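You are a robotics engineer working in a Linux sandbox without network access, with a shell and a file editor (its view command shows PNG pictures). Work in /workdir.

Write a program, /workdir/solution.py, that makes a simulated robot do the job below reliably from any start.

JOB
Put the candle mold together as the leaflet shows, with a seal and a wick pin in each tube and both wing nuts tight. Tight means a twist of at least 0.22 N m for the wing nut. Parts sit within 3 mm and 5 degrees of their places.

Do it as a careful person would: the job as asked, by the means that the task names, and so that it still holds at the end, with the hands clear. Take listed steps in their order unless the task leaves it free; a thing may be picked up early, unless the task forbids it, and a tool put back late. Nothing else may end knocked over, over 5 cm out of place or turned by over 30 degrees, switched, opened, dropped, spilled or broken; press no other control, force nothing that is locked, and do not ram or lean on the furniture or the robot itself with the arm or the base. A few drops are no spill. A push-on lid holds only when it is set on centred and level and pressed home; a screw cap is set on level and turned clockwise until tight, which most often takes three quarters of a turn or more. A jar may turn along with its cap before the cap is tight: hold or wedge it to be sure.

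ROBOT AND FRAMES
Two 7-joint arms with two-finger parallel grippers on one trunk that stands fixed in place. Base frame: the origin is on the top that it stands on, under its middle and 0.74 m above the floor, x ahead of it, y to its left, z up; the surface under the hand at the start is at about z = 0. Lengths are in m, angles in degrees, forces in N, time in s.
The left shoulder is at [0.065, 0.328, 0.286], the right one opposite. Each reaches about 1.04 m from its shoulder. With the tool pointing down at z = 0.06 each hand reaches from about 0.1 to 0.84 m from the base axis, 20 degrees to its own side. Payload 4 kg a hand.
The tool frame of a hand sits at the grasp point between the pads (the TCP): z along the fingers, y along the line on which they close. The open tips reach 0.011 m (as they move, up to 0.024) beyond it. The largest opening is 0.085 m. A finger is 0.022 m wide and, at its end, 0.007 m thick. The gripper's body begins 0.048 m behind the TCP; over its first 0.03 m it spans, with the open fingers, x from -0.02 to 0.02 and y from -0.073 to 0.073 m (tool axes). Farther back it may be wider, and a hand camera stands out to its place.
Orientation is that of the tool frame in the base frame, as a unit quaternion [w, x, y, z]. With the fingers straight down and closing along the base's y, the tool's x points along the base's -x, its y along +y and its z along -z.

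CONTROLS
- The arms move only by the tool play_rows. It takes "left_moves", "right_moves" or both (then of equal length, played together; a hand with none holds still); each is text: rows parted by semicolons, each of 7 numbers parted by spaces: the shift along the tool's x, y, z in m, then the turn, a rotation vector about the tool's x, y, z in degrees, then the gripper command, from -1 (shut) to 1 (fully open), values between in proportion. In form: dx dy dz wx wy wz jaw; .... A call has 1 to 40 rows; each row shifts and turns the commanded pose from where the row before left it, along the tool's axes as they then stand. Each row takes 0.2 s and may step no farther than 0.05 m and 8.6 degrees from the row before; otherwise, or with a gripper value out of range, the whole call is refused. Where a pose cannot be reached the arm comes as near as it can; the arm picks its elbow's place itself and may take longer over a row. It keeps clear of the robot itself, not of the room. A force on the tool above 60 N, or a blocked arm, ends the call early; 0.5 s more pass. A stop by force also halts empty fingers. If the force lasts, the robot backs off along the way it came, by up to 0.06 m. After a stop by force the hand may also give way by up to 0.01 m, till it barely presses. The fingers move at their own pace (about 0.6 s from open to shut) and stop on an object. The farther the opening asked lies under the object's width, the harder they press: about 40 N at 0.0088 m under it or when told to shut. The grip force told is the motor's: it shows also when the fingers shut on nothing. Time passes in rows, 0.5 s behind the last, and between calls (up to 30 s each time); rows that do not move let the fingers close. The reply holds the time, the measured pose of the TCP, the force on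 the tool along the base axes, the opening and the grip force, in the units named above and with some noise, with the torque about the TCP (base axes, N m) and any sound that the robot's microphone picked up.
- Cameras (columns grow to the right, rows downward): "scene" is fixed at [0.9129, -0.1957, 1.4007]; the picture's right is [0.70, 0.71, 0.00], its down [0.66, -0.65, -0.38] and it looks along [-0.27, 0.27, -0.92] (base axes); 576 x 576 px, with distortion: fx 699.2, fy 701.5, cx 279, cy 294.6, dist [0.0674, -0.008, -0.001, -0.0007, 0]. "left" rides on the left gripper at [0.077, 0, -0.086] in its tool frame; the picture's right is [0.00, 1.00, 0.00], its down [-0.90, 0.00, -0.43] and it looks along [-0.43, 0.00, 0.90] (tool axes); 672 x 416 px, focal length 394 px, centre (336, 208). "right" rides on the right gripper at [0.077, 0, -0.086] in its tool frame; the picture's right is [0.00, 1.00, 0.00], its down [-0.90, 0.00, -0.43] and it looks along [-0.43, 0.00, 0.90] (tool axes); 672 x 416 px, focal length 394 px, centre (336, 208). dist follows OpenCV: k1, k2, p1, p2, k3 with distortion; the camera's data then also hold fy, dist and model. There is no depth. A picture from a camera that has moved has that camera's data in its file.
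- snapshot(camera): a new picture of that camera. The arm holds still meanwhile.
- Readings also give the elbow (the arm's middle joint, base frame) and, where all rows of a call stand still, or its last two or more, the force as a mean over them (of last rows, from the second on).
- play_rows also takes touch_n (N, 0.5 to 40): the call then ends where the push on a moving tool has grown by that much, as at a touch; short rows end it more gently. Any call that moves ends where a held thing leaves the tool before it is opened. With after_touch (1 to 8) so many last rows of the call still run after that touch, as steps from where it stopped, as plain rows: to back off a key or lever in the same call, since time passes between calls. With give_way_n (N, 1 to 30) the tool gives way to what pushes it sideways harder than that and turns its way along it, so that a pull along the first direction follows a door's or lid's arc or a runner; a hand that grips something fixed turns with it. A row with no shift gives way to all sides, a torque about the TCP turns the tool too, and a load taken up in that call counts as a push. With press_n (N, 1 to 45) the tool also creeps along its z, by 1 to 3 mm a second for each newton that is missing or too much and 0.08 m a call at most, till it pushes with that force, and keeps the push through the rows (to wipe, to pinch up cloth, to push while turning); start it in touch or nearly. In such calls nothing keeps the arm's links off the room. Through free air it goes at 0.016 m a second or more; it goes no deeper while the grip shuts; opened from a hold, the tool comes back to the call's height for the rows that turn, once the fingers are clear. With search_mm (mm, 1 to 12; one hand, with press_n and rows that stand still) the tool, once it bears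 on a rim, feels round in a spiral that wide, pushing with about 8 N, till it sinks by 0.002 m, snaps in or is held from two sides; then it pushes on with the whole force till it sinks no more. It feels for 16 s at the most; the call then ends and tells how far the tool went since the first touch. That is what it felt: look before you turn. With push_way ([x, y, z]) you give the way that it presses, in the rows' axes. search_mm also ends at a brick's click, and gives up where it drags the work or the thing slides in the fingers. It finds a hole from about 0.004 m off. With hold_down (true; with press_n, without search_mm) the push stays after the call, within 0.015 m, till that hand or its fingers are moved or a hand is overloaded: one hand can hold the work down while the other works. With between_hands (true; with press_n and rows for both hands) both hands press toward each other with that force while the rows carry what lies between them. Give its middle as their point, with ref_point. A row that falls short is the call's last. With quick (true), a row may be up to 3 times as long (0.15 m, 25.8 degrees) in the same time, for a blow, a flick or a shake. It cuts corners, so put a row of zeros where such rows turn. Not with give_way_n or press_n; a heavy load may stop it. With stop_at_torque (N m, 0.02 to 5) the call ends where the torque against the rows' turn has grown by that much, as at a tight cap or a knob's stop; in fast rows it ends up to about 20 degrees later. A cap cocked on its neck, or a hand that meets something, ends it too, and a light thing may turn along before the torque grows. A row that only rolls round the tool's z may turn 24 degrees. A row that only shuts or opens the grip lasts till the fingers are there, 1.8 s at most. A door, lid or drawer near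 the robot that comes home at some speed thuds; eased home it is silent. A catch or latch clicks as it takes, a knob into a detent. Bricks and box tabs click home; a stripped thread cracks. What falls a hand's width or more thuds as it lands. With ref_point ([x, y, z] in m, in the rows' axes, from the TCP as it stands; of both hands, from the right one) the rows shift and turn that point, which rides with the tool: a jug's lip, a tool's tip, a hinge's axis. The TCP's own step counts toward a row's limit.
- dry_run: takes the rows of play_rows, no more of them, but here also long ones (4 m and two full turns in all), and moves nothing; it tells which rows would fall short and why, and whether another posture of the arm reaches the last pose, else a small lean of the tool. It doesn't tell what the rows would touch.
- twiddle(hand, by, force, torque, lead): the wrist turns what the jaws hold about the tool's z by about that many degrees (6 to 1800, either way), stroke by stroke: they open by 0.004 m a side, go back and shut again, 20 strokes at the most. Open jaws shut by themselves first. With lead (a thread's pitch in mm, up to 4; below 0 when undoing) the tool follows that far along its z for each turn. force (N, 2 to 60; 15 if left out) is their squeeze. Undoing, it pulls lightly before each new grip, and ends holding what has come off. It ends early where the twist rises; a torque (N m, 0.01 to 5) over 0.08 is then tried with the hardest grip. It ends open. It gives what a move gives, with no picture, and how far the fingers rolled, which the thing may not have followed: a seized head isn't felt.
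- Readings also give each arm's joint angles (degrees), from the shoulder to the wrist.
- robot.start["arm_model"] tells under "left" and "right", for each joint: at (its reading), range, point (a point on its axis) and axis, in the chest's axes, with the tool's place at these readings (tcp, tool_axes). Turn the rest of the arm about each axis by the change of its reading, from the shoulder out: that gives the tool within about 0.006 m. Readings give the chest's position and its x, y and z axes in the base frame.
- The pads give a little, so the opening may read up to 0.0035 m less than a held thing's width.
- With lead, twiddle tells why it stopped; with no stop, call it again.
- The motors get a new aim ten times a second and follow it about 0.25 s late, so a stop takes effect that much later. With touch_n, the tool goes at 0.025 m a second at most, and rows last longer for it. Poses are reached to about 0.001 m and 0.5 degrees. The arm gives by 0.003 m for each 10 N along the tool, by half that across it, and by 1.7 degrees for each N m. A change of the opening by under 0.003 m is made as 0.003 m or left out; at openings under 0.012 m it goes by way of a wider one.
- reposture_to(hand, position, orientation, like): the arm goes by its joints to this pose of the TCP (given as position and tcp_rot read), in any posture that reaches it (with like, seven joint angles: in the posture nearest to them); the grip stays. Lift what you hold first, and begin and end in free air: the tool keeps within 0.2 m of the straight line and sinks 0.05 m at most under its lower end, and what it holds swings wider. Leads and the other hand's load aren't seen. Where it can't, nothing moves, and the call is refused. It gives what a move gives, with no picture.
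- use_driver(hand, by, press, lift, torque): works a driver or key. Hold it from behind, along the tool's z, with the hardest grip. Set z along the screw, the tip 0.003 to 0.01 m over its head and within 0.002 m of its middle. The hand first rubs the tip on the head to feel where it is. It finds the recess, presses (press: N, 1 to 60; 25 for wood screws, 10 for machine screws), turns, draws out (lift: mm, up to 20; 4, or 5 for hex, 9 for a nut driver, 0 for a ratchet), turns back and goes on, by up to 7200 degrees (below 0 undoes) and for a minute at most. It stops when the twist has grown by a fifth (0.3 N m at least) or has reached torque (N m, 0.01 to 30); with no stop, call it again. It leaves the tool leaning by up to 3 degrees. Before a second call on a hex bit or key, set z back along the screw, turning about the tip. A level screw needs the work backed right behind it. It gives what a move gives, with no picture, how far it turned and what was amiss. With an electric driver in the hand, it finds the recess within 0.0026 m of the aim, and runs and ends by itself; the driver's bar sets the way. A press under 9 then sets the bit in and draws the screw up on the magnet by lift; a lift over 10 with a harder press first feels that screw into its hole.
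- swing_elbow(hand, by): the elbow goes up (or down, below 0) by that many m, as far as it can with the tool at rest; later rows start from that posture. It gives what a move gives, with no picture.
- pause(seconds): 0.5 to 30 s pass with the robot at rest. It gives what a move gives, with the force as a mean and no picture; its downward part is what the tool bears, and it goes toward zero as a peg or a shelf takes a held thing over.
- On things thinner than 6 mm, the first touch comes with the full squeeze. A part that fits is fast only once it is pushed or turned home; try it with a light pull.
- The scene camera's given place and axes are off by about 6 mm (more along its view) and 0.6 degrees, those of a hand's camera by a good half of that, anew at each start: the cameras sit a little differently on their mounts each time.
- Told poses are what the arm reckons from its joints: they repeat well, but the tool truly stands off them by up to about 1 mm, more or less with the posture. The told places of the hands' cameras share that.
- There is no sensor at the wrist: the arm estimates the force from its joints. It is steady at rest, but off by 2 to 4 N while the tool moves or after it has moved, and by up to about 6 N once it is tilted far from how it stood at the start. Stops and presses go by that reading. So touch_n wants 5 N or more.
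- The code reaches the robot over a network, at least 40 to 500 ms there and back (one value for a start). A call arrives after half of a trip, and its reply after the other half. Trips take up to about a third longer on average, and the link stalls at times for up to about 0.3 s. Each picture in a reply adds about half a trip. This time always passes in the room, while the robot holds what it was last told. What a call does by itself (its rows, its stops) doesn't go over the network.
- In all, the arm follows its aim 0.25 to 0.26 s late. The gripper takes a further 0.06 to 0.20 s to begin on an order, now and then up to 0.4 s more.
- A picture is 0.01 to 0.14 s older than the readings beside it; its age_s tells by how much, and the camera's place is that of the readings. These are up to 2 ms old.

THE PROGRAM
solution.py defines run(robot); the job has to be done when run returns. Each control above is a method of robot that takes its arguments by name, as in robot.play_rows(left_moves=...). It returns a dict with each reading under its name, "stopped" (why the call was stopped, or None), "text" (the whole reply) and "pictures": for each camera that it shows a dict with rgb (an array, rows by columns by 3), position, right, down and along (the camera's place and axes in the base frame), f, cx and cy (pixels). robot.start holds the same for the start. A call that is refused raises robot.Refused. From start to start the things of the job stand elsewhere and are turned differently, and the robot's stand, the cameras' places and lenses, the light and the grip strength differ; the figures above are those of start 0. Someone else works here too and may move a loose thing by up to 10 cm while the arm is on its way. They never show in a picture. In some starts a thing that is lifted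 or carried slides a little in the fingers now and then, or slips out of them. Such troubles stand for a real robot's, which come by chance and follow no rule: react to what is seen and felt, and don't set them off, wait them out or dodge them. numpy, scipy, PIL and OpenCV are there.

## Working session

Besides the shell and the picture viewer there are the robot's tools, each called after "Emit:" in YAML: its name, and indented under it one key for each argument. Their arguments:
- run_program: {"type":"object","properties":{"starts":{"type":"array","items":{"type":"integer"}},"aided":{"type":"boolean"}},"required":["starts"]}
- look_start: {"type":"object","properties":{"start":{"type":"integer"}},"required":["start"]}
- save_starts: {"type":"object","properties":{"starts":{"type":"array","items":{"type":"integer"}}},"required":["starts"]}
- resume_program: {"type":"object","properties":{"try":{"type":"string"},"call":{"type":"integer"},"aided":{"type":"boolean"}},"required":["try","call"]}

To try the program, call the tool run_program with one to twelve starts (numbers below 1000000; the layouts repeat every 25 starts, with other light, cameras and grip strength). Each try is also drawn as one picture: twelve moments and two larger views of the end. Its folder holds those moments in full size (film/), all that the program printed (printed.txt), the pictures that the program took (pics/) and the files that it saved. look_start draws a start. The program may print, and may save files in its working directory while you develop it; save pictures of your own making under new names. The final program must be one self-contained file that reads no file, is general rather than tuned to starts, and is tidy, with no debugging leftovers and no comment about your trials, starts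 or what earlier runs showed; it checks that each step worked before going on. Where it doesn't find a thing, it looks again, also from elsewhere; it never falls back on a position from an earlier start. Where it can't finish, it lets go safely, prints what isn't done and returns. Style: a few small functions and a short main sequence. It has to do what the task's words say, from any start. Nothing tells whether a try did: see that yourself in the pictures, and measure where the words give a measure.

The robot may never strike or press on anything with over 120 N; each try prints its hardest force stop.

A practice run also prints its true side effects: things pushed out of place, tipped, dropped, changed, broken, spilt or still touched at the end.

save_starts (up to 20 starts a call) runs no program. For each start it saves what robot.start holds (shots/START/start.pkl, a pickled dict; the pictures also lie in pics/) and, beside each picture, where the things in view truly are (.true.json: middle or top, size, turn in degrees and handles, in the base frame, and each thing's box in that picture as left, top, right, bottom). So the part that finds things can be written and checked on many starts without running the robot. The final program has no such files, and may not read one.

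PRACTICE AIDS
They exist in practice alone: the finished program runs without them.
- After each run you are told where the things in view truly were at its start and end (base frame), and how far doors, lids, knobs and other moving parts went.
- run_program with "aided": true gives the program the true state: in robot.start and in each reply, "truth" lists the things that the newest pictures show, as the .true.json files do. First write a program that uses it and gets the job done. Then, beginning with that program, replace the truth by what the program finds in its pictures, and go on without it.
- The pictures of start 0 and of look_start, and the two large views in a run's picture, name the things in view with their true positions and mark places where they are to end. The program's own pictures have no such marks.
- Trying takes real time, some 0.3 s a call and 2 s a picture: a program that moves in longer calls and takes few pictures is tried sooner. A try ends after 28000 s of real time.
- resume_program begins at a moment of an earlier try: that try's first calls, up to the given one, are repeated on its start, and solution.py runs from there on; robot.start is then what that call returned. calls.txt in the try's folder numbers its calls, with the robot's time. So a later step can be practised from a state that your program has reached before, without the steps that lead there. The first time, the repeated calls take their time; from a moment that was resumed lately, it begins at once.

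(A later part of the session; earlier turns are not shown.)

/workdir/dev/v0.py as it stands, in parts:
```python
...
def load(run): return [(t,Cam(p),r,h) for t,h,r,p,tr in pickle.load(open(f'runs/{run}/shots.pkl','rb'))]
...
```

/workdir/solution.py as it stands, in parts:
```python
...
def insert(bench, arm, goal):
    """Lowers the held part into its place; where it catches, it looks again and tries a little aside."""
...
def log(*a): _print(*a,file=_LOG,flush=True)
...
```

Emit:
run_program:
  starts: [0,13]
  aided: true

```text
start 0: the program ran to its end; ended at 796 s after 444 calls; force stops 0; side effects: none; picture: runs/019_start0/film.png
truly, at the start (base frame, m): mold tube middle [0.356, 0.04, 0.059], turned 52.0 degrees; rubber seal middle [0.437, -0.082, 0.018], turned 9.0 degrees; wick pin middle [0.424, -0.01, 0.077], turned 52.0 degrees; mold tube middle [0.226, -0.064, 0.059], turned -116.0 degrees; rubber seal middle [0.328, -0.023, 0.018], turned -26.0 degrees; wick pin middle [0.376, -0.076, 0.077], turned 52.0 degrees; mold tube middle [0.742, 0.578, 0.05], turned 23.0 degrees; rubber seal middle [0.751, 0.129, 0.009], turned -163.0 degrees; wick pin middle [0.686, 0.33, 0.077], turned 52.0 degrees; mold tube middle [0.738, 0.474, 0.059], turned -59.0 degrees; rubber seal middle [0.614, 0.523, 0.014], turned 70.0 degrees; wick pin middle [0.734, 0.392, 0.077], turned 52.0 degrees; pouring pan middle [0.602, 0.121, 0.025], turned 52.0 degrees; fiber washer middle [0.362, -0.148, 0.021], turned 52.0 degrees; fiber washer middle [0.803, 0.422, 0.021], turned 52.0 degrees; wing nut middle [0.287, -0.194, 0.007], turned 175.0 degrees
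truly, at the end (base frame, m): mold tube middle [0.356, 0.04, 0.059], turned 52.0 degrees; rubber seal middle [0.459, 0.123, 0.032], turned 70.0 degrees; wick pin middle [0.494, 0.171, 0.091], turned 67.0 degrees; mold tube middle [0.226, -0.064, 0.059], turned -116.0 degrees; rubber seal middle [0.494, 0.169, 0.032], turned 80.0 degrees; wick pin middle [0.458, 0.127, 0.091], turned 82.0 degrees; mold tube middle [0.742, 0.578, 0.05], turned 23.0 degrees; rubber seal middle [0.565, 0.261, 0.032], turned -132.0 degrees; wick pin middle [0.532, 0.218, 0.091], turned 22.0 degrees; mold tube middle [0.738, 0.474, 0.059], turned -59.0 degrees; rubber seal middle [0.53, 0.215, 0.032], turned 72.0 degrees; wick pin middle [0.734, 0.392, 0.077], turned 52.0 degrees; pouring pan middle [0.602, 0.121, 0.025], turned 52.0 degrees; fiber washer middle [0.362, -0.148, 0.021], turned 52.0 degrees; fiber washer middle [0.803, 0.422, 0.021], turned 52.0 degrees; wing nut middle [0.287, -0.194, 0.007], turned 175.0 degrees
wick pin: the wick pin is not in its place; looking again
wick pin: the wick pin is not in its place; looking again
wick pin: the wick pin is not in its place; looking again
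wick pin: the wick pin is not in its place; looking again
CRASH ^^^
  File "solution.py", line 1402, in new
    try: r=old(*a,**k)
           ~~~^^^^^^^^
  File "solution.py", line 1339, in install
    back_off(bench, plan)
    ~~~~~~~~^^^^^^^^^^^^^
  File "solution.py", line 1460, in limited
    if _G['troubles']>LIMIT: raise RuntimeError('too many troubles')
                             ^^^^^^^^^^^^^^^^^^^^^^^^^^^^^^^^^^^^^^^
RuntimeError: too many troubles

start 13: the program ran to its end; ended at 705 s after 390 calls; force stops 0; side effects: none; picture: runs/019_start13/film.png
truly, at the start (base frame, m): mold tube middle [0.264, 0.032, 0.059], turned -112.0 degrees; rubber seal middle [0.247, -0.163, 0.018], turned -14.0 degrees; wick pin middle [0.383, -0.038, 0.077], turned 52.0 degrees; mold tube middle [0.311, -0.032, 0.059], turned -107.0 degrees; rubber seal middle [0.179, -0.109, 0.018], turned -74.0 degrees; wick pin middle [0.335, -0.104, 0.077], turned 52.0 degrees; mold tube middle [0.597, 0.495, 0.059], turned 151.0 degrees; rubber seal middle [0.686, 0.05, 0.009], turned 68.0 degrees; wick pin middle [0.647, 0.301, 0.077], turned 52.0 degrees; mold tube middle [0.792, 0.224, 0.05], turned -77.0 degrees; rubber seal middle [0.842, 0.375, 0.018], turned -109.0 degrees; wick pin middle [0.694, 0.363, 0.077], turned 52.0 degrees; pouring pan middle [0.562, 0.093, 0.025], turned 52.0 degrees; fiber washer middle [0.321, -0.176, 0.021], turned 52.0 degrees; fiber washer middle [0.763, 0.392, 0.021], turned 52.0 degrees; wing nut middle [0.387, -0.186, 0.016], turned -57.0 degrees
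truly, at the end (base frame, m): mold tube middle [0.264, 0.032, 0.059], turned -112.0 degrees; rubber seal middle [0.419, 0.095, 0.032], turned 78.0 degrees; wick pin middle [0.383, -0.039, 0.077], turned 52.0 degrees; mold tube middle [0.311, -0.032, 0.059], turned -107.0 degrees; rubber seal middle [0.454, 0.141, 0.032], turned 28.0 degrees; wick pin middle [0.335, -0.104, 0.077], turned 52.0 degrees; mold tube middle [0.597, 0.495, 0.059], turned 151.0 degrees; rubber seal middle [0.49, 0.186, 0.032], turned 112.0 degrees; wick pin middle [0.646, 0.301, 0.077], turned 52.0 degrees; mold tube middle [0.792, 0.224, 0.05], turned -77.0 degrees; rubber seal middle [0.525, 0.232, 0.032], turned -93.0 degrees; wick pin middle [0.416, 0.092, 0.091], turned 7.0 degrees; pouring pan middle [0.562, 0.093, 0.025], turned 52.0 degrees; fiber washer middle [0.321, -0.176, 0.021], turned 52.0 degrees; fiber washer middle [0.763, 0.392, 0.021], turned 52.0 degrees; wing nut middle [0.387, -0.186, 0.016], turned -57.0 degrees
wick pin: the wick pin is not in its place; looking again
wick pin: the wick pin is not in its place; looking again
wick pin: the wick pin is not in its place; looking again
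wick pin: the wick pin is not in its place; looking again
CRASH ^^^
  File "solution.py", line 1402, in new
    try: r=old(*a,**k)
           ~~~^^^^^^^^
  File "solution.py", line 1339, in install
    back_off(bench, plan)
    ~~~~~~~~^^^^^^^^^^^^^
  File "solution.py", line 1460, in limited
    if _G['troubles']>LIMIT: raise RuntimeError('too many troubles')
                             ^^^^^^^^^^^^^^^^^^^^^^^^^^^^^^^^^^^^^^^
RuntimeError: too many troubles
```

```bash
cd /workdir; cut -c1-200 runs/019_start0/dev.txt | head -130
```

```text
#27 60s  calibrate left n5 base p [511.  192.1   8.7] tilt 0.0>0 yaw 52.4 corr d [-1.4  0.6  3.3] r [ 0.   0.  -0.1]
#55 102s  calibrate left n19 base p [510.9 192.2   8.7] tilt 0.0>0 yaw 52.2 corr d [-1.9  0.2  3.4] r [-0.   0.1  0. ]
#55 102s  calibrate right n5 base p [510.8 192.3   8.7] tilt 0.0>0 yaw 52.3 corr d [-4.4  0.9 -5.9] r [-0.2 -0.2  0.1]
#55 102s  recognise 19 views: seal 4 wick pin 4 tube 4 pan 1 washer 2 wing nut 2
#55 102s ===== seal [-0.087  0.     0.014]
#55 102s  choose seal direct l e6.5 (3.7/16 3.5/16) a7 lean 7>7 roll -6>35 at [ 0.437 -0.082  0.017]
#60 122s  inspect n2 [0.98, 0.98] 0.98 moved d [ 0.2 -0.   0. ] r [-0.  -0.   0.2] err [-0.2  0.3 -0.5] tilt 0.0/0
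#60 122s  choose seal direct l e6.5 (3.7/16 3.5/16) a7 lean 7>7 roll -5>35 at [ 0.437 -0.082  0.017]
#63 131s  inspect n1 [0.98, 0.98] 0.98 moved d [ 0.5 -0.3  0. ] r [-0.  -0.  -0.3] err [ 0.3 -0.  -0.5] tilt 0.0/0
#66 136s  grasp width 33.3 tool err d [-0.2 -0.3 -0.1] r [0.  0.1 0.3]
#69 140s  check_load [0.96, 0.97] w 33.3 grip d [-0.4  0.4  1.3] r [ 0. -0. -0.] err [-1.1 -0.2 -1.6] tilt 0.1/0
#71 147s  check_load [0.94, 0.94] w 33.3 grip d [ 0.   0.  -0.1] r [ 0. -0. -0.] err [-0.4  0.6 -1. ] tilt 0.0/0
#71 147s  offset_of_mold [ 0.1 -0.  -0. ] 0.84
#75 153s  feel {'force': 6, 'pace': 0.0015} above 3.0 xy [-0.1  0.2] F [-0.2  0.3  5.3] 
   #81 play_rows stopped: stopped in row 16 (left hand): the force on the tool changed by as much as was asked; the commanded pose now lies on the row's line, as far along as the tool got
#81 169s  feel {'force': 25, 'pace': 0.0015} above 18.8 xy [0.6 0.2] F [-2.3  2.   3.5] touch
#84 172s  check_place 0.77 d [1.1 0.4 0.6] r [0. 0. 0.] err [-0.3  0.9  0.1] tilt 0.1/0
#84 172s ===== seal [-0.029  0.     0.014]
#84 172s  choose seal direct l e7.2 (3.7/16 3.6/16) a0 lean 0>0 roll -31>43 at [ 0.328 -0.023  0.017]
#88 179s  inspect n2 [0.99, 0.99] 0.99 moved d [ 0.2 -0.2  0. ] r [ 0.   0.  -1.4] err [-0.9 -0.  -0.5] tilt 0.0/0
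#88 179s  choose seal direct l e7.2 (3.6/16 3.6/16) a0 lean 0>0 roll -32>43 at [ 0.328 -0.023  0.017]
#91 187s  inspect n1 [0.95, 0.95] 0.95 moved d [ 0.2 -0.1 -0. ] r [-0.   0.   0.6] err [-0.7 -0.1 -0.5] tilt 0.0/0
#94 191s  grasp width 33.3 tool err d [ 0.5 -1.1  0.3] r [-0.1  0.1 -0.3]
#97 197s  check_load [0.88, 0.89] w 33.3 grip d [-0.1 -0.3  1.1] r [ 0.  -0.1  0. ] err [-0.6  0.1 -1.3] tilt 0.5/0
#99 203s  check_load [0.87, 0.87] w 33.3 grip d [ 0.2  0.  -0.3] r [ 0.1 -0.  -0. ] err [-0.3  0.6 -1. ] tilt 0.1/0
#99 203s  offset_of_mold [ 0.2 -0.1 -0. ] 0.81
   #103 play_rows stopped: stopped in row 10 (left hand): the force on the tool changed by as much as was asked; the commanded pose now lies on the row's line, as far along as the tool got
#103 210s  feel {'force': 6, 'pace': 0.0015} above 4.3 xy [ 0.1 -0.3] F [-0.2  2.2  1.1] touch
   #109 play_rows stopped: stopped in row 16 (left hand): the force on the tool changed by as much as was asked; the commanded pose now lies on the row's line, as far along as the tool got
#109 226s  feel {'force': 25, 'pace': 0.0015} above 18.9 xy [ 0.6 -0.6] F [ 1.  -0.1  3.2] touch
#112 228s  check_place 0.84 d [ 1.1 -0.2 -0. ] r [0. 0. 0.] err [ 0.2  0.1 -0.6] tilt 0.0/0
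#112 228s ===== seal [0.029 0.    0.014]
#112 228s  choose seal direct l e7.2 (3.5/16 3.6/16) a0 lean 15>0 roll 5>36 at [0.614 0.523 0.013]
#116 237s  inspect n2 [0.49, 0.92] 0.92 moved d [0.5 0.1 0.5] r [-4.1 -0.1 -1.3] err [-0.3  0.7 -0.4] tilt 18.6/19
#116 237s  choose seal direct l e7.1 (3.5/16 3.6/16) a0 lean 19>0 roll 3>36 at [0.614 0.524 0.014]
#119 248s  inspect n1 [0.4, 0.88] 0.88 moved d [-0.1 -0.3 -0.3] r [-0.4  0.1 -1.2] err [-0.3  0.4 -0.7] tilt 18.4/19
#122 252s  grasp width 32.8 tool err d [ 0.1 -0.1 -0.1] r [ 0.1 -0.2  0.3]
#125 258s  check_load [0.89, 0.9] w 32.8 grip d [-0.4  0.2  0.4] r [ 0.1 -0.1  0. ] err [-0.5 -0.3 -1.3] tilt 0.2/0
#127 264s  check_load [0.89, 0.89] w 32.8 grip d [ 0.2 -0.  -0.3] r [ 0. -0. -0.] err [-0.5  0.5 -0.6] tilt 0.2/0
#127 264s  offset_of_mold [ 0.2 -0.3 -0. ] 0.83
   #131 play_rows stopped: stopped in row 13 (left hand): the force on the tool changed by as much as was asked; the commanded pose now lies on the row's line, as far along as the tool got
#131 271s  feel {'force': 6, 'pace': 0.0015} above 2.8 xy [0.6 0.2] F [ 3.4  1.7 -1.6] touch
   #137 play_rows stopped: stopped in row 17 (left hand): the force on the tool changed by as much as was asked; the commanded pose now lies on the row's line, as far along as the tool got
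#137 287s  feel {'force': 25, 'pace': 0.0015} above 18.8 xy [ 0.4 -0. ] F [0.3 1.9 2.5] touch
#140 289s  check_place 0.82 d [ 1.1 -0.3  0.5] r [0. 0. 0.] err [-0.3 -0.1 -0. ] tilt 0.1/0
#140 289s ===== seal [0.087 0.    0.014]
#140 289s  choose seal direct l e6.5 (3.6/16 3.5/16) a7 lean 8>7 roll 7>30 at [0.751 0.129 0.009]
#144 294s  inspect n2 [0.89, 0.92] 0.92 moved d [0.3 0.1 0. ] r [-0.   0.   0.3] err [-0.2  0.2 -0.3] tilt 0.0/0
#144 294s  choose seal direct l e6.5 (3.6/16 3.5/16) a7 lean 8>7 roll 7>30 at [0.751 0.129 0.009]
#147 304s  inspect n1 [1.0, 0.99] 0.99 moved d [ 0.3 -0.5  0. ] r [-0.  -0.   0.7] err [ 0.1 -0.3 -0.3] tilt 0.0/0
#150 308s  grasp width 33.3 tool err d [ 0.   0.2 -0.4] r [-0.1 -0.1  0.1]
#153 313s  check_load [0.86, 0.88] w 33.3 grip d [-0.7  0.   1.2] r [0.1 0.1 0. ] err [-0.5  0.  -1.4] tilt 0.3/0
#155 319s  check_load [0.87, 0.87] w 33.3 grip d [ 0.  -0.  -0.2] r [0.1 0.2 0. ] err [-0.8  0.4 -0.4] tilt 0.3/0
#155 319s  offset_of_mold [ 0.4 -0.2  0. ] 0.76
#159 326s  feel {'force': 6, 'pace': 0.0015} above 1.2 xy [ 0.7 -0.2] F [1.  2.7 4.2] 
   #165 play_rows stopped: stopped in row 16 (left hand): the force on the tool changed by as much as was asked; the commanded pose now lies on the row's line, as far along as the tool got
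#165 341s  feel {'force': 25, 'pace': 0.0015} above 18.8 xy [ 0.7 -0.5] F [0.  2.  2.1] touch
#168 343s  check_place 0.77 d [ 1.3  0.3 -0. ] r [0. 0. 0.] err [ 0.3  0.4 -0.6] tilt 0.2/0
#168 343s ===== wick pin [-0.087  0.     0.014]
#168 343s  choose wick pin direct l e7.6 (3.8/16 3.8/16) a0 lean 1>0 roll -1>5 at [ 0.375 -0.076  0.077]
#172 351s  inspect n2 [0.87, 0.87] 0.82 moved d [0. 0. 0.] r [0.2 0.  0. ] err [-0.8  0.2 -0.3] tilt 1.5/1
#172 351s  choose wick pin direct l e7.6 (3.8/16 3.8/16) a0 lean 2>0 roll -1>5 at [ 0.375 -0.076  0.077]
#175 355s  inspect n1 [0.87, 0.87] 0.94 moved d [0. 0. 0.] r [ 0.1 -0.1 -0. ] err [-0.7  0.3 -0.3] tilt 1.5/1
#178 359s  grasp width 12.7 tool err d [0.4 0.2 0.1] r [-0.1 -0.1  0.1]
#181 363s  check_load [0.98, 0.99] w 12.7 grip d [-0.  -0.2  0.4] r [ 0.  0. -0.] err [-0.4  0.7 -0.1] tilt 0.2/0
#183 370s  check_load [0.96, 0.96] w 12.7 grip d [ 0.  -0.  -0.1] r [ 0. -0. -0.] err [-0.3  1.3 -0.1] tilt 0.2/1
#183 370s  offset_of_mold [ 0.4 -0.2  0. ] 0.80
#187 377s  feel {'force': 6, 'pace': 0.0015} above 1.0 xy [-0.7 -0.2] F [-0.2  1.1  3.8] 
#190 380s  check_place 0.82 d [0. 0. 0.] r [0. 0. 0.] err [-0.1  0.2  0.3] tilt 2.1/2
#190 380s ===== wick pin [-0.029  0.     0.014]
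#190 380s  choose wick pin direct l e7.6 (3.8/16 3.8/16) a0 lean 1>0 roll 5>-2 at [ 0.423 -0.01   0.077]
#194 385s  inspect n2 [0.96, 0.96] 0.90 moved d [0. 0. 0.] r [0.3 0.2 0. ] err [-0.1  0.8 -0.3] tilt 1.4/1
#194 385s  choose wick pin direct l e7.6 (3.8/16 3.8/16) a0 lean 1>0 roll 5>-2 at [ 0.424 -0.01   0.077]
#197 389s  inspect n1 [0.96, 0.96] 0.80 moved d [0. 0. 0.] r [0.1 0.  0. ] err [-0.3  0.9 -0.3] tilt 1.4/1
#200 393s  grasp width 12.7 tool err d [0.1 0.3 0.1] r [0.1 0.  0.2]
#203 397s  check_load [0.96, 0.94] w 12.7 grip d [ 0.4 -0.2  0.3] r [ 0. -0.  0.] err [-0.4  0.7 -0.7] tilt 0.2/0
#205 404s  check_load [0.95, 0.96] w 12.7 grip d [ 0.1  0.  -0.2] r [ 0. -0.  0.] err [-0.5  1.2  0.1] tilt 0.2/0
#205 404s  offset_of_mold [0.2 0.2 0. ] 0.81
#209 411s  feel {'force': 6, 'pace': 0.0015} above 1.8 xy [-0.   0.1] F [0.4 2.2 5.4] 
#212 414s  check_place 0.74 d [0. 0. 0.] r [0. 0. 0.] err [ 0.2 -0.1 -0.3] tilt 1.5/1
#212 414s ===== wick pin [0.029 0.    0.014]
#212 414s  choose wick pin direct l e7.5 (3.8/16 3.8/16) a0 lean 1>0 roll 7>6 at [0.686 0.33  0.077]
#216 419s  inspect n2 [0.95, 0.96] 0.78 moved d [0. 0. 0.] r [0.  0.1 0. ] err [ 0.1  0.2 -0.3] tilt 1.3/1
#216 419s  choose wick pin direct l e7.5 (3.8/16 3.8/16) a0 lean 1>0 roll 7>6 at [0.686 0.33  0.077]
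#219 423s  inspect n1 [0.95, 0.96] 0.92 moved d [0. 0. 0.] r [ 0.2 -0.  -0. ] err [-0.1  0.2 -0.3] tilt 1.3/1
#222 428s  grasp width 12.7 tool err d [0.6 0.8 0.6] r [-0.   0.3 -0.2]
#225 432s  check_load [0.9, 0.89] w 12.7 grip d [ 0.2 -0.5  0.5] r [-0.  0.  0.] err [-0.7  1.3 -0.5] tilt 0.2/1
#227 438s  check_load [0.9, 0.89] w 12.7 grip d [-0.5  0.   0.7] r [-0.  0. -0.] err [-0.9  1.  -1. ] tilt 0.2/1
#227 438s  offset_of_mold [0.3 0.3 0. ] 0.81
#231 446s  feel {'force': 6, 'pace': 0.0015} above 0.2 xy [-0.5  0.3] F [-0.3  2.5  2. ] 
#242 457s  check_place TROUBLE the wick pin is not in its place
#242 457s  seat TROUBLE the wick pin is not in its place
#246 462s  back_off 
#276 506s  recognise 14 views: seal 0 wick pin 2 tube 4 pan 1 washer 2 wing nut 2
#276 506s  choose wick pin direct l e7.4 (3.6/16 3.8/16) a0 lean 4>0 roll 22>6 at [0.527 0.212 0.091]
#281 529s  inspect n2 [0.2, 0.2, 0.2, 0.22, 0.2, 0.21] 0.75 moved d [0. 0. 0.] r [-0.   0.1 -0. ] err [-0.3 -0.1  0.1] tilt 3.6/4
#281 529s  choose wick pin direct l e7.4 (3.6/16 3.8/16) a0 lean 4>0 roll 22>6 at [0.527 0.212 0.091]
#284 533s  inspect n1 [0.2, 0.2, 0.2, 0.22, 0.2, 0.21] 0.73 moved d [0. 0. 0.] r [-0.1  0.1 -0. ] err [-0.2 -0.3  0.1] tilt 3.6/4
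#287 538s  grasp width 12.7 tool err d [-0.3  0.4  0.4] r [ 0.1 -0.   0.2]
#291 543s  check_load [0.92, 0.9] w 12.7 grip d [-0.6 -0.3  1. ] r [-0.  0.  0.] err [-0.6  0.5 -1.1] tilt 0.2/0
#293 549s  check_load [0.94, 0.94] w 12.7 grip d [ 0.  -0.2 -0. ] r [ 0. -0. -0.] err [-1.2  1.  -0.9] tilt 0.4/0
#293 549s  offset_of_mold [0.2 0.1 0. ] 0.84
#297 556s  feel {'force': 6, 'pace': 0.0015} above 0.9 xy [ 0.1 -0.8] F [-1.1  0.7  4.5] 
#308 569s  check_place TROUBLE the wick pin is not in its place
#308 569s  seat TROUBLE the wick pin is not in its place
#312 574s  back_off 
#344 620s  recognise 14 views: seal 0 wick pin 2 tube 4 pan 1 washer 2 wing nut 2
#344 620s  choose wick pin direct l e7.5 (3.7/16 3.8/16) a0 lean 3>0 roll 6>6 at [0.533 0.214 0.091]
#349 644s  inspect n2 [0.25, 0.31, 0.3, 0.28, 0.26, 0.31] 0.57 moved d [0. 0. 0.] r [-0.1  0.5 -0. ] err [-0.3  0.9  0.1] tilt 3.4/4
#349 644s  choose wick pin direct l e7.5 (3.7/16 3.8/16) a0 lean 3>0 roll 6>6 at [0.534 0.215 0.091]
#352 648s  inspect n1 [0.25, 0.31, 0.3, 0.28, 0.26, 0.31] 0.66 moved d [0. 0. 0.] r [-0.4  0.3 -0. ] err [0.1 0.5 0.1] tilt 3.8/4
#355 652s  grasp width 12.7 tool err d [-0.1 -0.1  0.6] r [-0.4 -0.1  0.1]
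#358 656s  check_load [0.86, 0.94] w 12.7 grip d [-1.5  0.4  0.6] r [ 0.   0.5 -0. ] err [-0.7  0.5 -0.3] tilt 0.7/0
#360 662s  check_load [0.94, 0.98] w 12.7 grip d [-0.2  0.   0.3] r [ 0.  0. -0.] err [-1.4  0.7 -0.4] tilt 0.4/1
#360 662s  offset_of_mold [0.1 0.1 0. ] 0.79
#364 670s  feel {'force': 6, 'pace': 0.0015} above 0.8 xy [ 0.6 -0.2] F [1.9 1.4 2. ] 
#375 682s  check_place TROUBLE the wick pin is not in its place
#375 682s  seat TROUBLE the wick pin is not in its place
#379 686s  back_off 
#397 711s  travel SHORT d [ 44.6 169.5  -0.2] r [ -0.2  -0.2 -37.7] [175.6, -60.6, 95.8, 36.1, 67.2, 110.3, -42.1]
#405 721s  travel SHORT d [-0.3 90.5 -1.2] r [ 10.   32.1 -25.6] [175.2, -40.0, 93.5, 100.5, 66.0, 55.6, -45.8]
#408 723s  travel SHORT d [213.5  82.7  -0.9] r [ 22.2  26.9 -67.1] [175.4, -39.8, 93.5, 100.3, 65.4, 56.0, -44.6]
#413 733s  recognise 14 views: seal 0 wick pin 2 tube 4 pan 1 washer 2 wing nut 2
#413 733s  choose wick pin direct l e7.5 (3.7/16 3.8/16) a0 lean 4>0 roll 5>6 at [0.528 0.219 0.091]
#417 756s  inspect n2 [0.32, 0.35, 0.37, 0.31, 0.3, 0.34] 0.65 moved d [0. 0. 0.] r [-0.   0.4 -0. ] err [-0.1  1.   0.1] tilt 3.7/4
#417 756s  choose wick pin direct l e7.5 (3.7/16 3.8/16) a0 lean 4>0 roll 5>6 at [0.528 0.219 0.091]
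#421 761s  inspect n1 [0.32, 0.35, 0.37, 0.31, 0.3, 0.34] 0.69 moved d [0. 0. 0.] r [-0.3 -0.   0. ] err [0.2 0.9 0.1] tilt 3.6/4
#424 766s  grasp width 12.7 tool err d [ 0.1 -0.3 -0.1] r [-0.1  0.1 -0.1]
#427 770s  check_load [0.97, 0.92] w 12.7 grip d [-0.4  0.4  0.6] r [0. 0. 0.] err [-0.5  0.9  0.1] tilt 0.4/0
#429 777s  check_load [0.86, 0.85] w 12.7 grip d [-0. -0.  0.] r [ 0. -0. -0.] err [-1.1  0.8  0.2] tilt 0.3/0
```

```bash
cd /workdir; ls -l --time-style=full-iso runs/019_start0/ | head -20 | awk '{print $7,$9}'; ls -l --time-style=full-iso runs/019_start0/pics | awk '{print $7}' | sort | sed -n '2p;$p'; ls -l --time-style=full-iso solution.py | awk '{print $7}'; cat > tmp/j.py <<'E'
import sys; sys.path.insert(0,'dev')
from dv import *
def rawlog(run):
    out=[]
    with open(f'/workdir/runs/{run}/log.pkl','rb') as f:
        while True:
            try: out.append(pickle.load(f))
            except Exception: return out
if __name__=='__main__':
    h=sys.argv[4] if len(sys.argv)>4 else 'left'
    for n,name,args,r in rawlog(sys.argv[1]):
        if int(sys.argv[2])<=n<=int(sys.argv[3]) and isinstance(r,dict) and 'left_position' in r: print(n,name[:5],r['time_s'],r[h+'_position'],r[h+'_joint angles'],'e',r[h+'_elbow'],'F',r[h+'_wrist_force'],'w',r[h+'_gripper_width'])
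E
python tmp/j.py 019_start0 372 412 | cut -c1-150
```

```text
 
00:00:00.000000000 calls.txt
16:35:14.288931021 dev.txt
16:35:35.794174306 film
00:00:00.000000000 film.png
16:35:14.266173398 log.pkl
16:35:14.257752899 pics
16:35:14.286173398 printed.txt
16:17:34.340889068 solution.py
16:22:27.279783844 state_112.pkl
16:23:50.075804164 state_140.pkl
16:25:17.996375720 state_168.pkl
16:26:16.084272808 state_190.pkl
16:27:17.693452574 state_212.pkl
16:35:14.288931021 state_444.pkl
16:19:24.201619947 state_55.pkl
16:20:59.219235478 state_84.pkl
00:00:00.000000000
00:00:00.000000000
16:17:09.182187023
372 play_ 678.6 [0.5107, 0.2331, 0.2889] [138.0, -14.3, 118.1, 105.5, 18.4, 48.4, -43.2] e [0.1432, 0.3851, 0.6951] F [-1.5, -0.5, -1.5] w 0.0288
374 play_ 681.6 [0.4618, 0.2175, 0.2742] [75.9, -9.1, 53.2, 133.4, 44.4, 16.1, -15.5] e [0.053, 0.3908, 0.7021] F [-0.4, 1.1, 0.5] w 0.0288
376 play_ 683.0 [0.4617, 0.2178, 0.274] [75.8, -9.0, 53.3, 133.4, 44.4, 16.1, -15.5] e [0.053, 0.3908, 0.7021] F [-0.1, 0.9, 1.0] w 0.0387
377 play_ 684.4 [0.4618, 0.2183, 0.3044] [76.5, -13.8, 49.4, 129.2, 42.6, 25.3, -13.7] e [0.045, 0.4249, 0.696] F [0.0, 1.8, -1.2] w 0.0387
378 play_ 685.2 [0.4618, 0.2182, 0.3042] [76.5, -13.8, 49.4, 129.2, 42.6, 25.3, -13.8] e [0.045, 0.4249, 0.696] F [0.3, 1.9, -1.1] w 0.0387
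379 play_ 686.5 [0.4618, 0.2182, 0.3042] [76.5, -13.8, 49.4, 129.2, 42.6, 25.3, -13.8] e [0.045, 0.4249, 0.696] F [0.1, 1.9, -1.0] w 0.0387
380 play_ 687.5 [0.4618, 0.2181, 0.3042] [76.5, -13.8, 49.4, 129.2, 42.6, 25.2, -13.8] e [0.045, 0.4249, 0.696] F [0.1, 2.0, -0.9] w 0.0387
381 play_ 690.0 [0.4592, 0.2901, 0.315] [93.6, -9.8, 76.9, 110.4, 19.1, 53.8, 4.4] e [0.0741, 0.3949, 0.701] F [0.9, 1.2, -1.0] w 0.0385
383 play_ 692.2 [0.614, 0.3463, 0.3193] [137.3, -29.1, 118.6, 84.9, 33.4, 62.4, -23.7] e [0.217, 0.4551, 0.6559] F [-1.1, -1.0, -0.7] w 0.0387
384 swing 693.7 [0.6139, 0.3465, 0.3193] [146.0, -23.7, 136.3, 84.8, 21.2, 58.4, -14.1] e [0.206, 0.4091, 0.673] F [-1.0, -0.3, -0.5] w 0.0387
386 play_ 695.8 [0.6317, 0.1677, 0.3013] [162.1, -19.6, 139.5, 103.3, 33.3, 24.0, -26.8] e [0.1961, 0.3569, 0.684] F [-0.3, 0.7, 2.4] w 0.0387
388 play_ 698.2 [0.7878, 0.2137, 0.3193] [175.3, -53.7, 130.6, 32.8, 42.6, 82.4, -10.9] e [0.396, 0.342, 0.5389] F [-2.1, 2.6, 0.1] w 0.0387
390 play_ 700.1 [0.8007, 0.358, 0.2998] [152.0, -41.3, 134.6, 73.0, 46.5, 40.0, -28.1] e [0.3101, 0.445, 0.605] F [0.5, 0.6, 2.2] w 0.0387
392 play_ 702.4 [0.7053, 0.5393, 0.3139] [140.6, -42.5, 136.5, 56.0, 30.6, 70.4, -39.6] e [0.287, 0.496, 0.5989] F [0.6, -1.1, -0.2] w 0.0387
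394 play_ 705.3 [0.5607, 0.5825, 0.3027] [135.3, -38.1, 146.6, 58.6, 19.7, 87.7, -89.9] e [0.2548, 0.4981, 0.619] F [0.2, 0.5, 1.6] w 0.0387
396 play_ 709.8 [0.6629, 0.1774, 0.3017] [175.7, -60.7, 95.7, 36.1, 67.3, 110.3, -42.1] e [0.424, 0.345, 0.497] F [0.9, 1.8, -0.4] w 0.0385
397 swing 710.7 [0.6629, 0.1774, 0.3025] [175.6, -60.6, 95.8, 36.1, 67.2, 110.3, -42.1] e [0.423, 0.345, 0.4979] F [1.4, 1.6, -0.2] w 0.0387
399 play_ 713.6 [0.3857, 0.053, 0.3175] [159.6, -48.5, 65.2, 106.9, 60.6, 85.6, -57.8] e [0.3549, 0.43, 0.5691] F [-0.3, 0.1, 1.1] w 0.0385
400 swing 716.5 [0.3851, 0.0523, 0.3172] [145.9, -6.3, 101.6, 107.0, 9.3, 51.7, -6.9] e [0.1001, 0.3419, 0.7051] F [-0.3, 1.0, 2.8] w 0.0387
402 play_ 718.8 [0.4324, -0.0796, 0.3] [175.4, -19.6, 116.5, 110.8, 49.4, 26.2, -42.2] e [0.196, 0.3259, 0.6839] F [-1.3, 1.3, 0.4] w 0.0387
404 play_ 720.4 [0.4351, -0.0987, 0.3015] [175.1, -40.0, 93.5, 100.5, 66.0, 55.7, -45.7] e [0.3261, 0.34, 0.612] F [0.2, 2.2, -0.1] w 0.0385
405 swing 721.4 [0.4351, -0.0987, 0.3015] [175.2, -40.0, 93.5, 100.5, 66.0, 55.6, -45.8] e [0.3248, 0.34, 0.612] F [0.0, 2.2, -0.1] w 0.0385
407 play_ 722.4 [0.432, -0.0995, 0.3017] [175.4, -41.1, 92.0, 100.4, 66.9, 57.6, -45.5] e [0.332, 0.3399, 0.6069] F [0.1, 2.6, 1.2] w 0.0387
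408 swing 723.4 [0.4323, -0.0994, 0.3018] [175.4, -39.8, 93.5, 100.3, 65.4, 56.0, -44.6] e [0.3251, 0.3388, 0.613] F [-0.7, 2.6, 0.8] w 0.0387
410 play_ 726.3 [0.2225, 0.1931, 0.3207] [121.4, -37.5, 3.7, 138.8, 42.5, 83.5, -70.7] e [0.1983, 0.5449, 0.6199] F [-1.8, 1.9, 0.2] w 0.0387
412 play_ 732.8 [0.2314, -0.039, 0.3023] [89.7, 15.2, 32.5, 91.7, -8.3, 75.7, 116.7] e [0.0672, 0.2162, 0.6909] F [0.6, 1.4, 0.5] w 0.0387
```

```bash
cd /workdir; awk '/^def run/,0' runs/009_start0/solution.py | cut -c1-200 | sed -n 14,32p; sed 's/ q \[.*//' runs/009_start0/printed.txt | cut -c1-170 | sed -n 28,62p; echo; awk '/^def run/,0' runs/011_start0/solution.py | cut -c1-200;  grep TRUE runs/011_start0/printed.txt | grep pin
```

```text
        R.go(shifted(T,[0,0,-0.008]),step=0.005,touch_n=6); print(R.r['text']); print('T',desc(T))
        R.still(3)
        for f in (10,20,30):
            R.still(6,'press%d'%f,press_n=f); print(R.r['text'])
        R.view('pressed')
        R.go(shifted(R.pose,[0,0,0.008]),step=0.002); R.still(3,'pull'); R.view('pulled')
        R.go(shifted(T,[0,0,-0.008]),step=0.005,touch_n=6);R.still(6,'press',press_n=25)
        R.grip(jaw(0.046)); R.go(shifted(R.pose,[0,0,0.06])); v=R.view('placed')
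        S,sh=locate([v],SEAL,B@pose(ring),2,(3,3,0)); print('seal',desc(inverse(B)@S),sh)
        rel=R.pick(PIN,pose([.424,-.010,.009]),-38,0.120,0.0128,0.035,hover=0.22,lift=0.33)
        R.travel(tool_pose([*carry(B0,ring)[:2],0.21],-38))
        rel=R.inhand(PIN,rel)
        T=tool_pose([0,0,0],-38); T=shifted(T,carry(S,[0,0,0])-(T@rel)[:3,3]); print('T',desc(T))
        R.go(shifted(T,[0,0,0.035]));R.go(shifted(T,[0,0,0.022]),step=0.01);R.view('over')
        R.go(shifted(T,[0,0,-0.008]),step=0.005,touch_n=6); print(R.r['text'])
        R.still(3);R.view('touched')
        for f in (10,15,20,30):
            R.still(6,'press%d'%f,press_n=f); print(R.r['text'])
        R.view('pressed'); R.inhand(PIN,rel)
right_position: [0.4586, 0.1239, 0.0581]
right_tcp_rot: [-0.002, 0.998, 0.06, -0.001]
right_wrist_force: [-1.3, -0.1, -0.1]
right_torque: [0.01, -0.06, 0.11]
right_gripper_width: 0.028
right_grasp_force: 38.9
right_joint angles: [40.2, 55.0, -17.3, 68.4, 16.3, 58.8, -52.1]
right_elbow: [0.3259, -0.112, 0.529]
right joints allow a turn about the tool's z of: [160.0, -250.0]
chest position: [0.0001, -0.0, 0.2858]
chest axes: [[1.0, 0.0, 0.0], [0.0, 1.0, 0.0], [0.0, 0.0, 1.0]]
stopped in row 4 (right hand): the force on the tool changed by as much as was asked; the commanded pose now lies on the row's line, as far along as the tool got
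T p [458.3 123.2  55.2] tilt 180.0 toward -83 yaw 7.0
still right 36.1 [0.4582, 0.1234, 0.0581] err [-0.4 -0.5  0. ] [0.1 0.1 0.1] F [0.3, 1.1, 0.0] T [0.03, -0.07, 0.11] w 0.028 39.8
press10 right 38.0 [0.4582, 0.1237, 0.058] err [-0.4 -0.2 -0.1] [-0.1  0.3 -0.3] F [-3.1, -2.1, 8.8] T [-0.06, -0.13, 0.09] w 0.028 39.5
time_s: 38.0
left_position: [0.4997, 0.5497, 0.3802]
left_tcp_rot: [0.002, -0.706, 0.708, 0.002]
left_wrist_force: [0.1, 0.2, 0.3]
left_mean force: [0.16, 0.23, 0.12]
left_torque: [0.11, 0.0, 0.1]
left_gripper_width: 0.0853
left_grasp_force: 0.0
left_joint angles: [-20.7, 24.9, 10.4, 61.3, -4.1, 94.0, 120.0]
left_elbow: [0.225, 0.398, 0.6671]
right_position: [0.4582, 0.1237, 0.058]
right_tcp_rot: [-0.001, 0.998, 0.063, 0.002]
right_wrist_force: [-3.1, -2.1, 8.8]
right_mean force: [-2.82, -2.18, 8.82]
right_torque: [-0.06, -0.13, 0.09]
right_gripper_width: 0.028
right_grasp_force: 39.5
right_joint angles: [40.4, 54.9, -17.2, 68.6, 16.5, 58.6, -52.0]
right_elbow: [0.3249, -0.1121, 0.529]
right joints allow a turn about the tool's z of: [160.0, -250.0]

def run(robot):
    shots=[];L=Arm1(robot,'left',shots);R=Arm1(robot,'right',shots)
    print('mount',inverse(R.pose)@camera_frame(robot.start['pictures']['right']))
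    try:
        R.go(shifted(R.aim,[0,0,0.36-R.aim[2,3]]));L.go(shifted(L.aim,[0,0,0.38-L.aim[2,3]]))
        R.natural(tool_pose([0.42,-0.25,0.38],0))
        L.natural(tool_pose([0.6,0.4,0.38],0))
        L.jaw=jaw(0.03)
        post=carry(B0,[.138,0,0])
        for px,py in [(55,0),(77,0),(105,0),(77,25),(36,36),(0,50),(-36,36),(-50,25),(-45,0),(-66,0)]:
            r=np.hypot(px,py)*MM; tcp=carry(B0,[.138+r,0,0])
            side=232.25+np.degrees(np.arctan2(py,px))
            T=tool_pose([tcp[0],tcp[1],0.19],side)
            L.travel(T,tag=''); L.go(shifted(T,[0,0,-0.09]),tag='',touch_n=8)
            if not L.r['stopped']: L.go(shifted(T,[0,0,-0.152]),step=0.005,touch_n=6,tag='')
            print('PROBE',px,py,np.round(carry(inverse(L.pose),[post[0],post[1],0.1425])*1000,1),L.r['stopped'] and 'TOUCH')
            L.go(T,tag='')
        L.travel(tool_pose([0.5,0.55,0.38],-90),0.3)
        for place,x,mode in (([.437,-.082,.009],-.029,'slow'),([.328,-.023,.009],.029,'drop')):
            R.jaw=jaw(0.052); R.travel(tool_pose([*place[:2],0.19],-38 if mode=='slow' else 52),0.21)
            F,sh=locate([R.view('pre')],SEAL,pose(place),(5,5,0.3),0,8)
            T=tool_pose(carry(F,[0,0,0.008+tip_reach(.0346)]),-38 if mode=='slow' else 52)
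            R.go(shifted(T,[0,0,0.03]),touch_n=10); R.go(T,step=0.01,touch_n=10); R.grip(jaw(0.031)); rel=inverse(R.pose)@F
            R.go(shifted(R.pose,[0,0,0.16]))
            c=carry(B0,[x,0,.014]); T=tool_pose([0,0,0],52); T=shifted(T,c-(T@rel)[:3,3]); print('T',desc(T))
            R.travel(shifted(T,[0,0,0.15])); R.go(shifted(T,[0,0,0.03])); R.go(shifted(T,[0,0,0.012])); R.view('over'); truth(R,c,.02)
            if mode=='slow':
                for z in (7,5,3,1,-1,-3):
                    R.go(shifted(T,[0,0,z*MM]),extra=3); R.view('z'); truth(R,c,.02)
                R.go(shifted(R.pose,[0,0,0.012]),extra=3);R.view('z'); truth(R,c,.02)
                R.go(shifted(T,[0,0,-0.002]),extra=3)
            else: R.go(shifted(T,[0,0,0.004]),extra=3);R.view('z'); truth(R,c,.02)
            R.grip(jaw(0.046)); R.go(shifted(R.pose,[0,0,0.06]),extra=2); R.view('placed'); truth(R,c,.02)
    finally: finish(shots)
```

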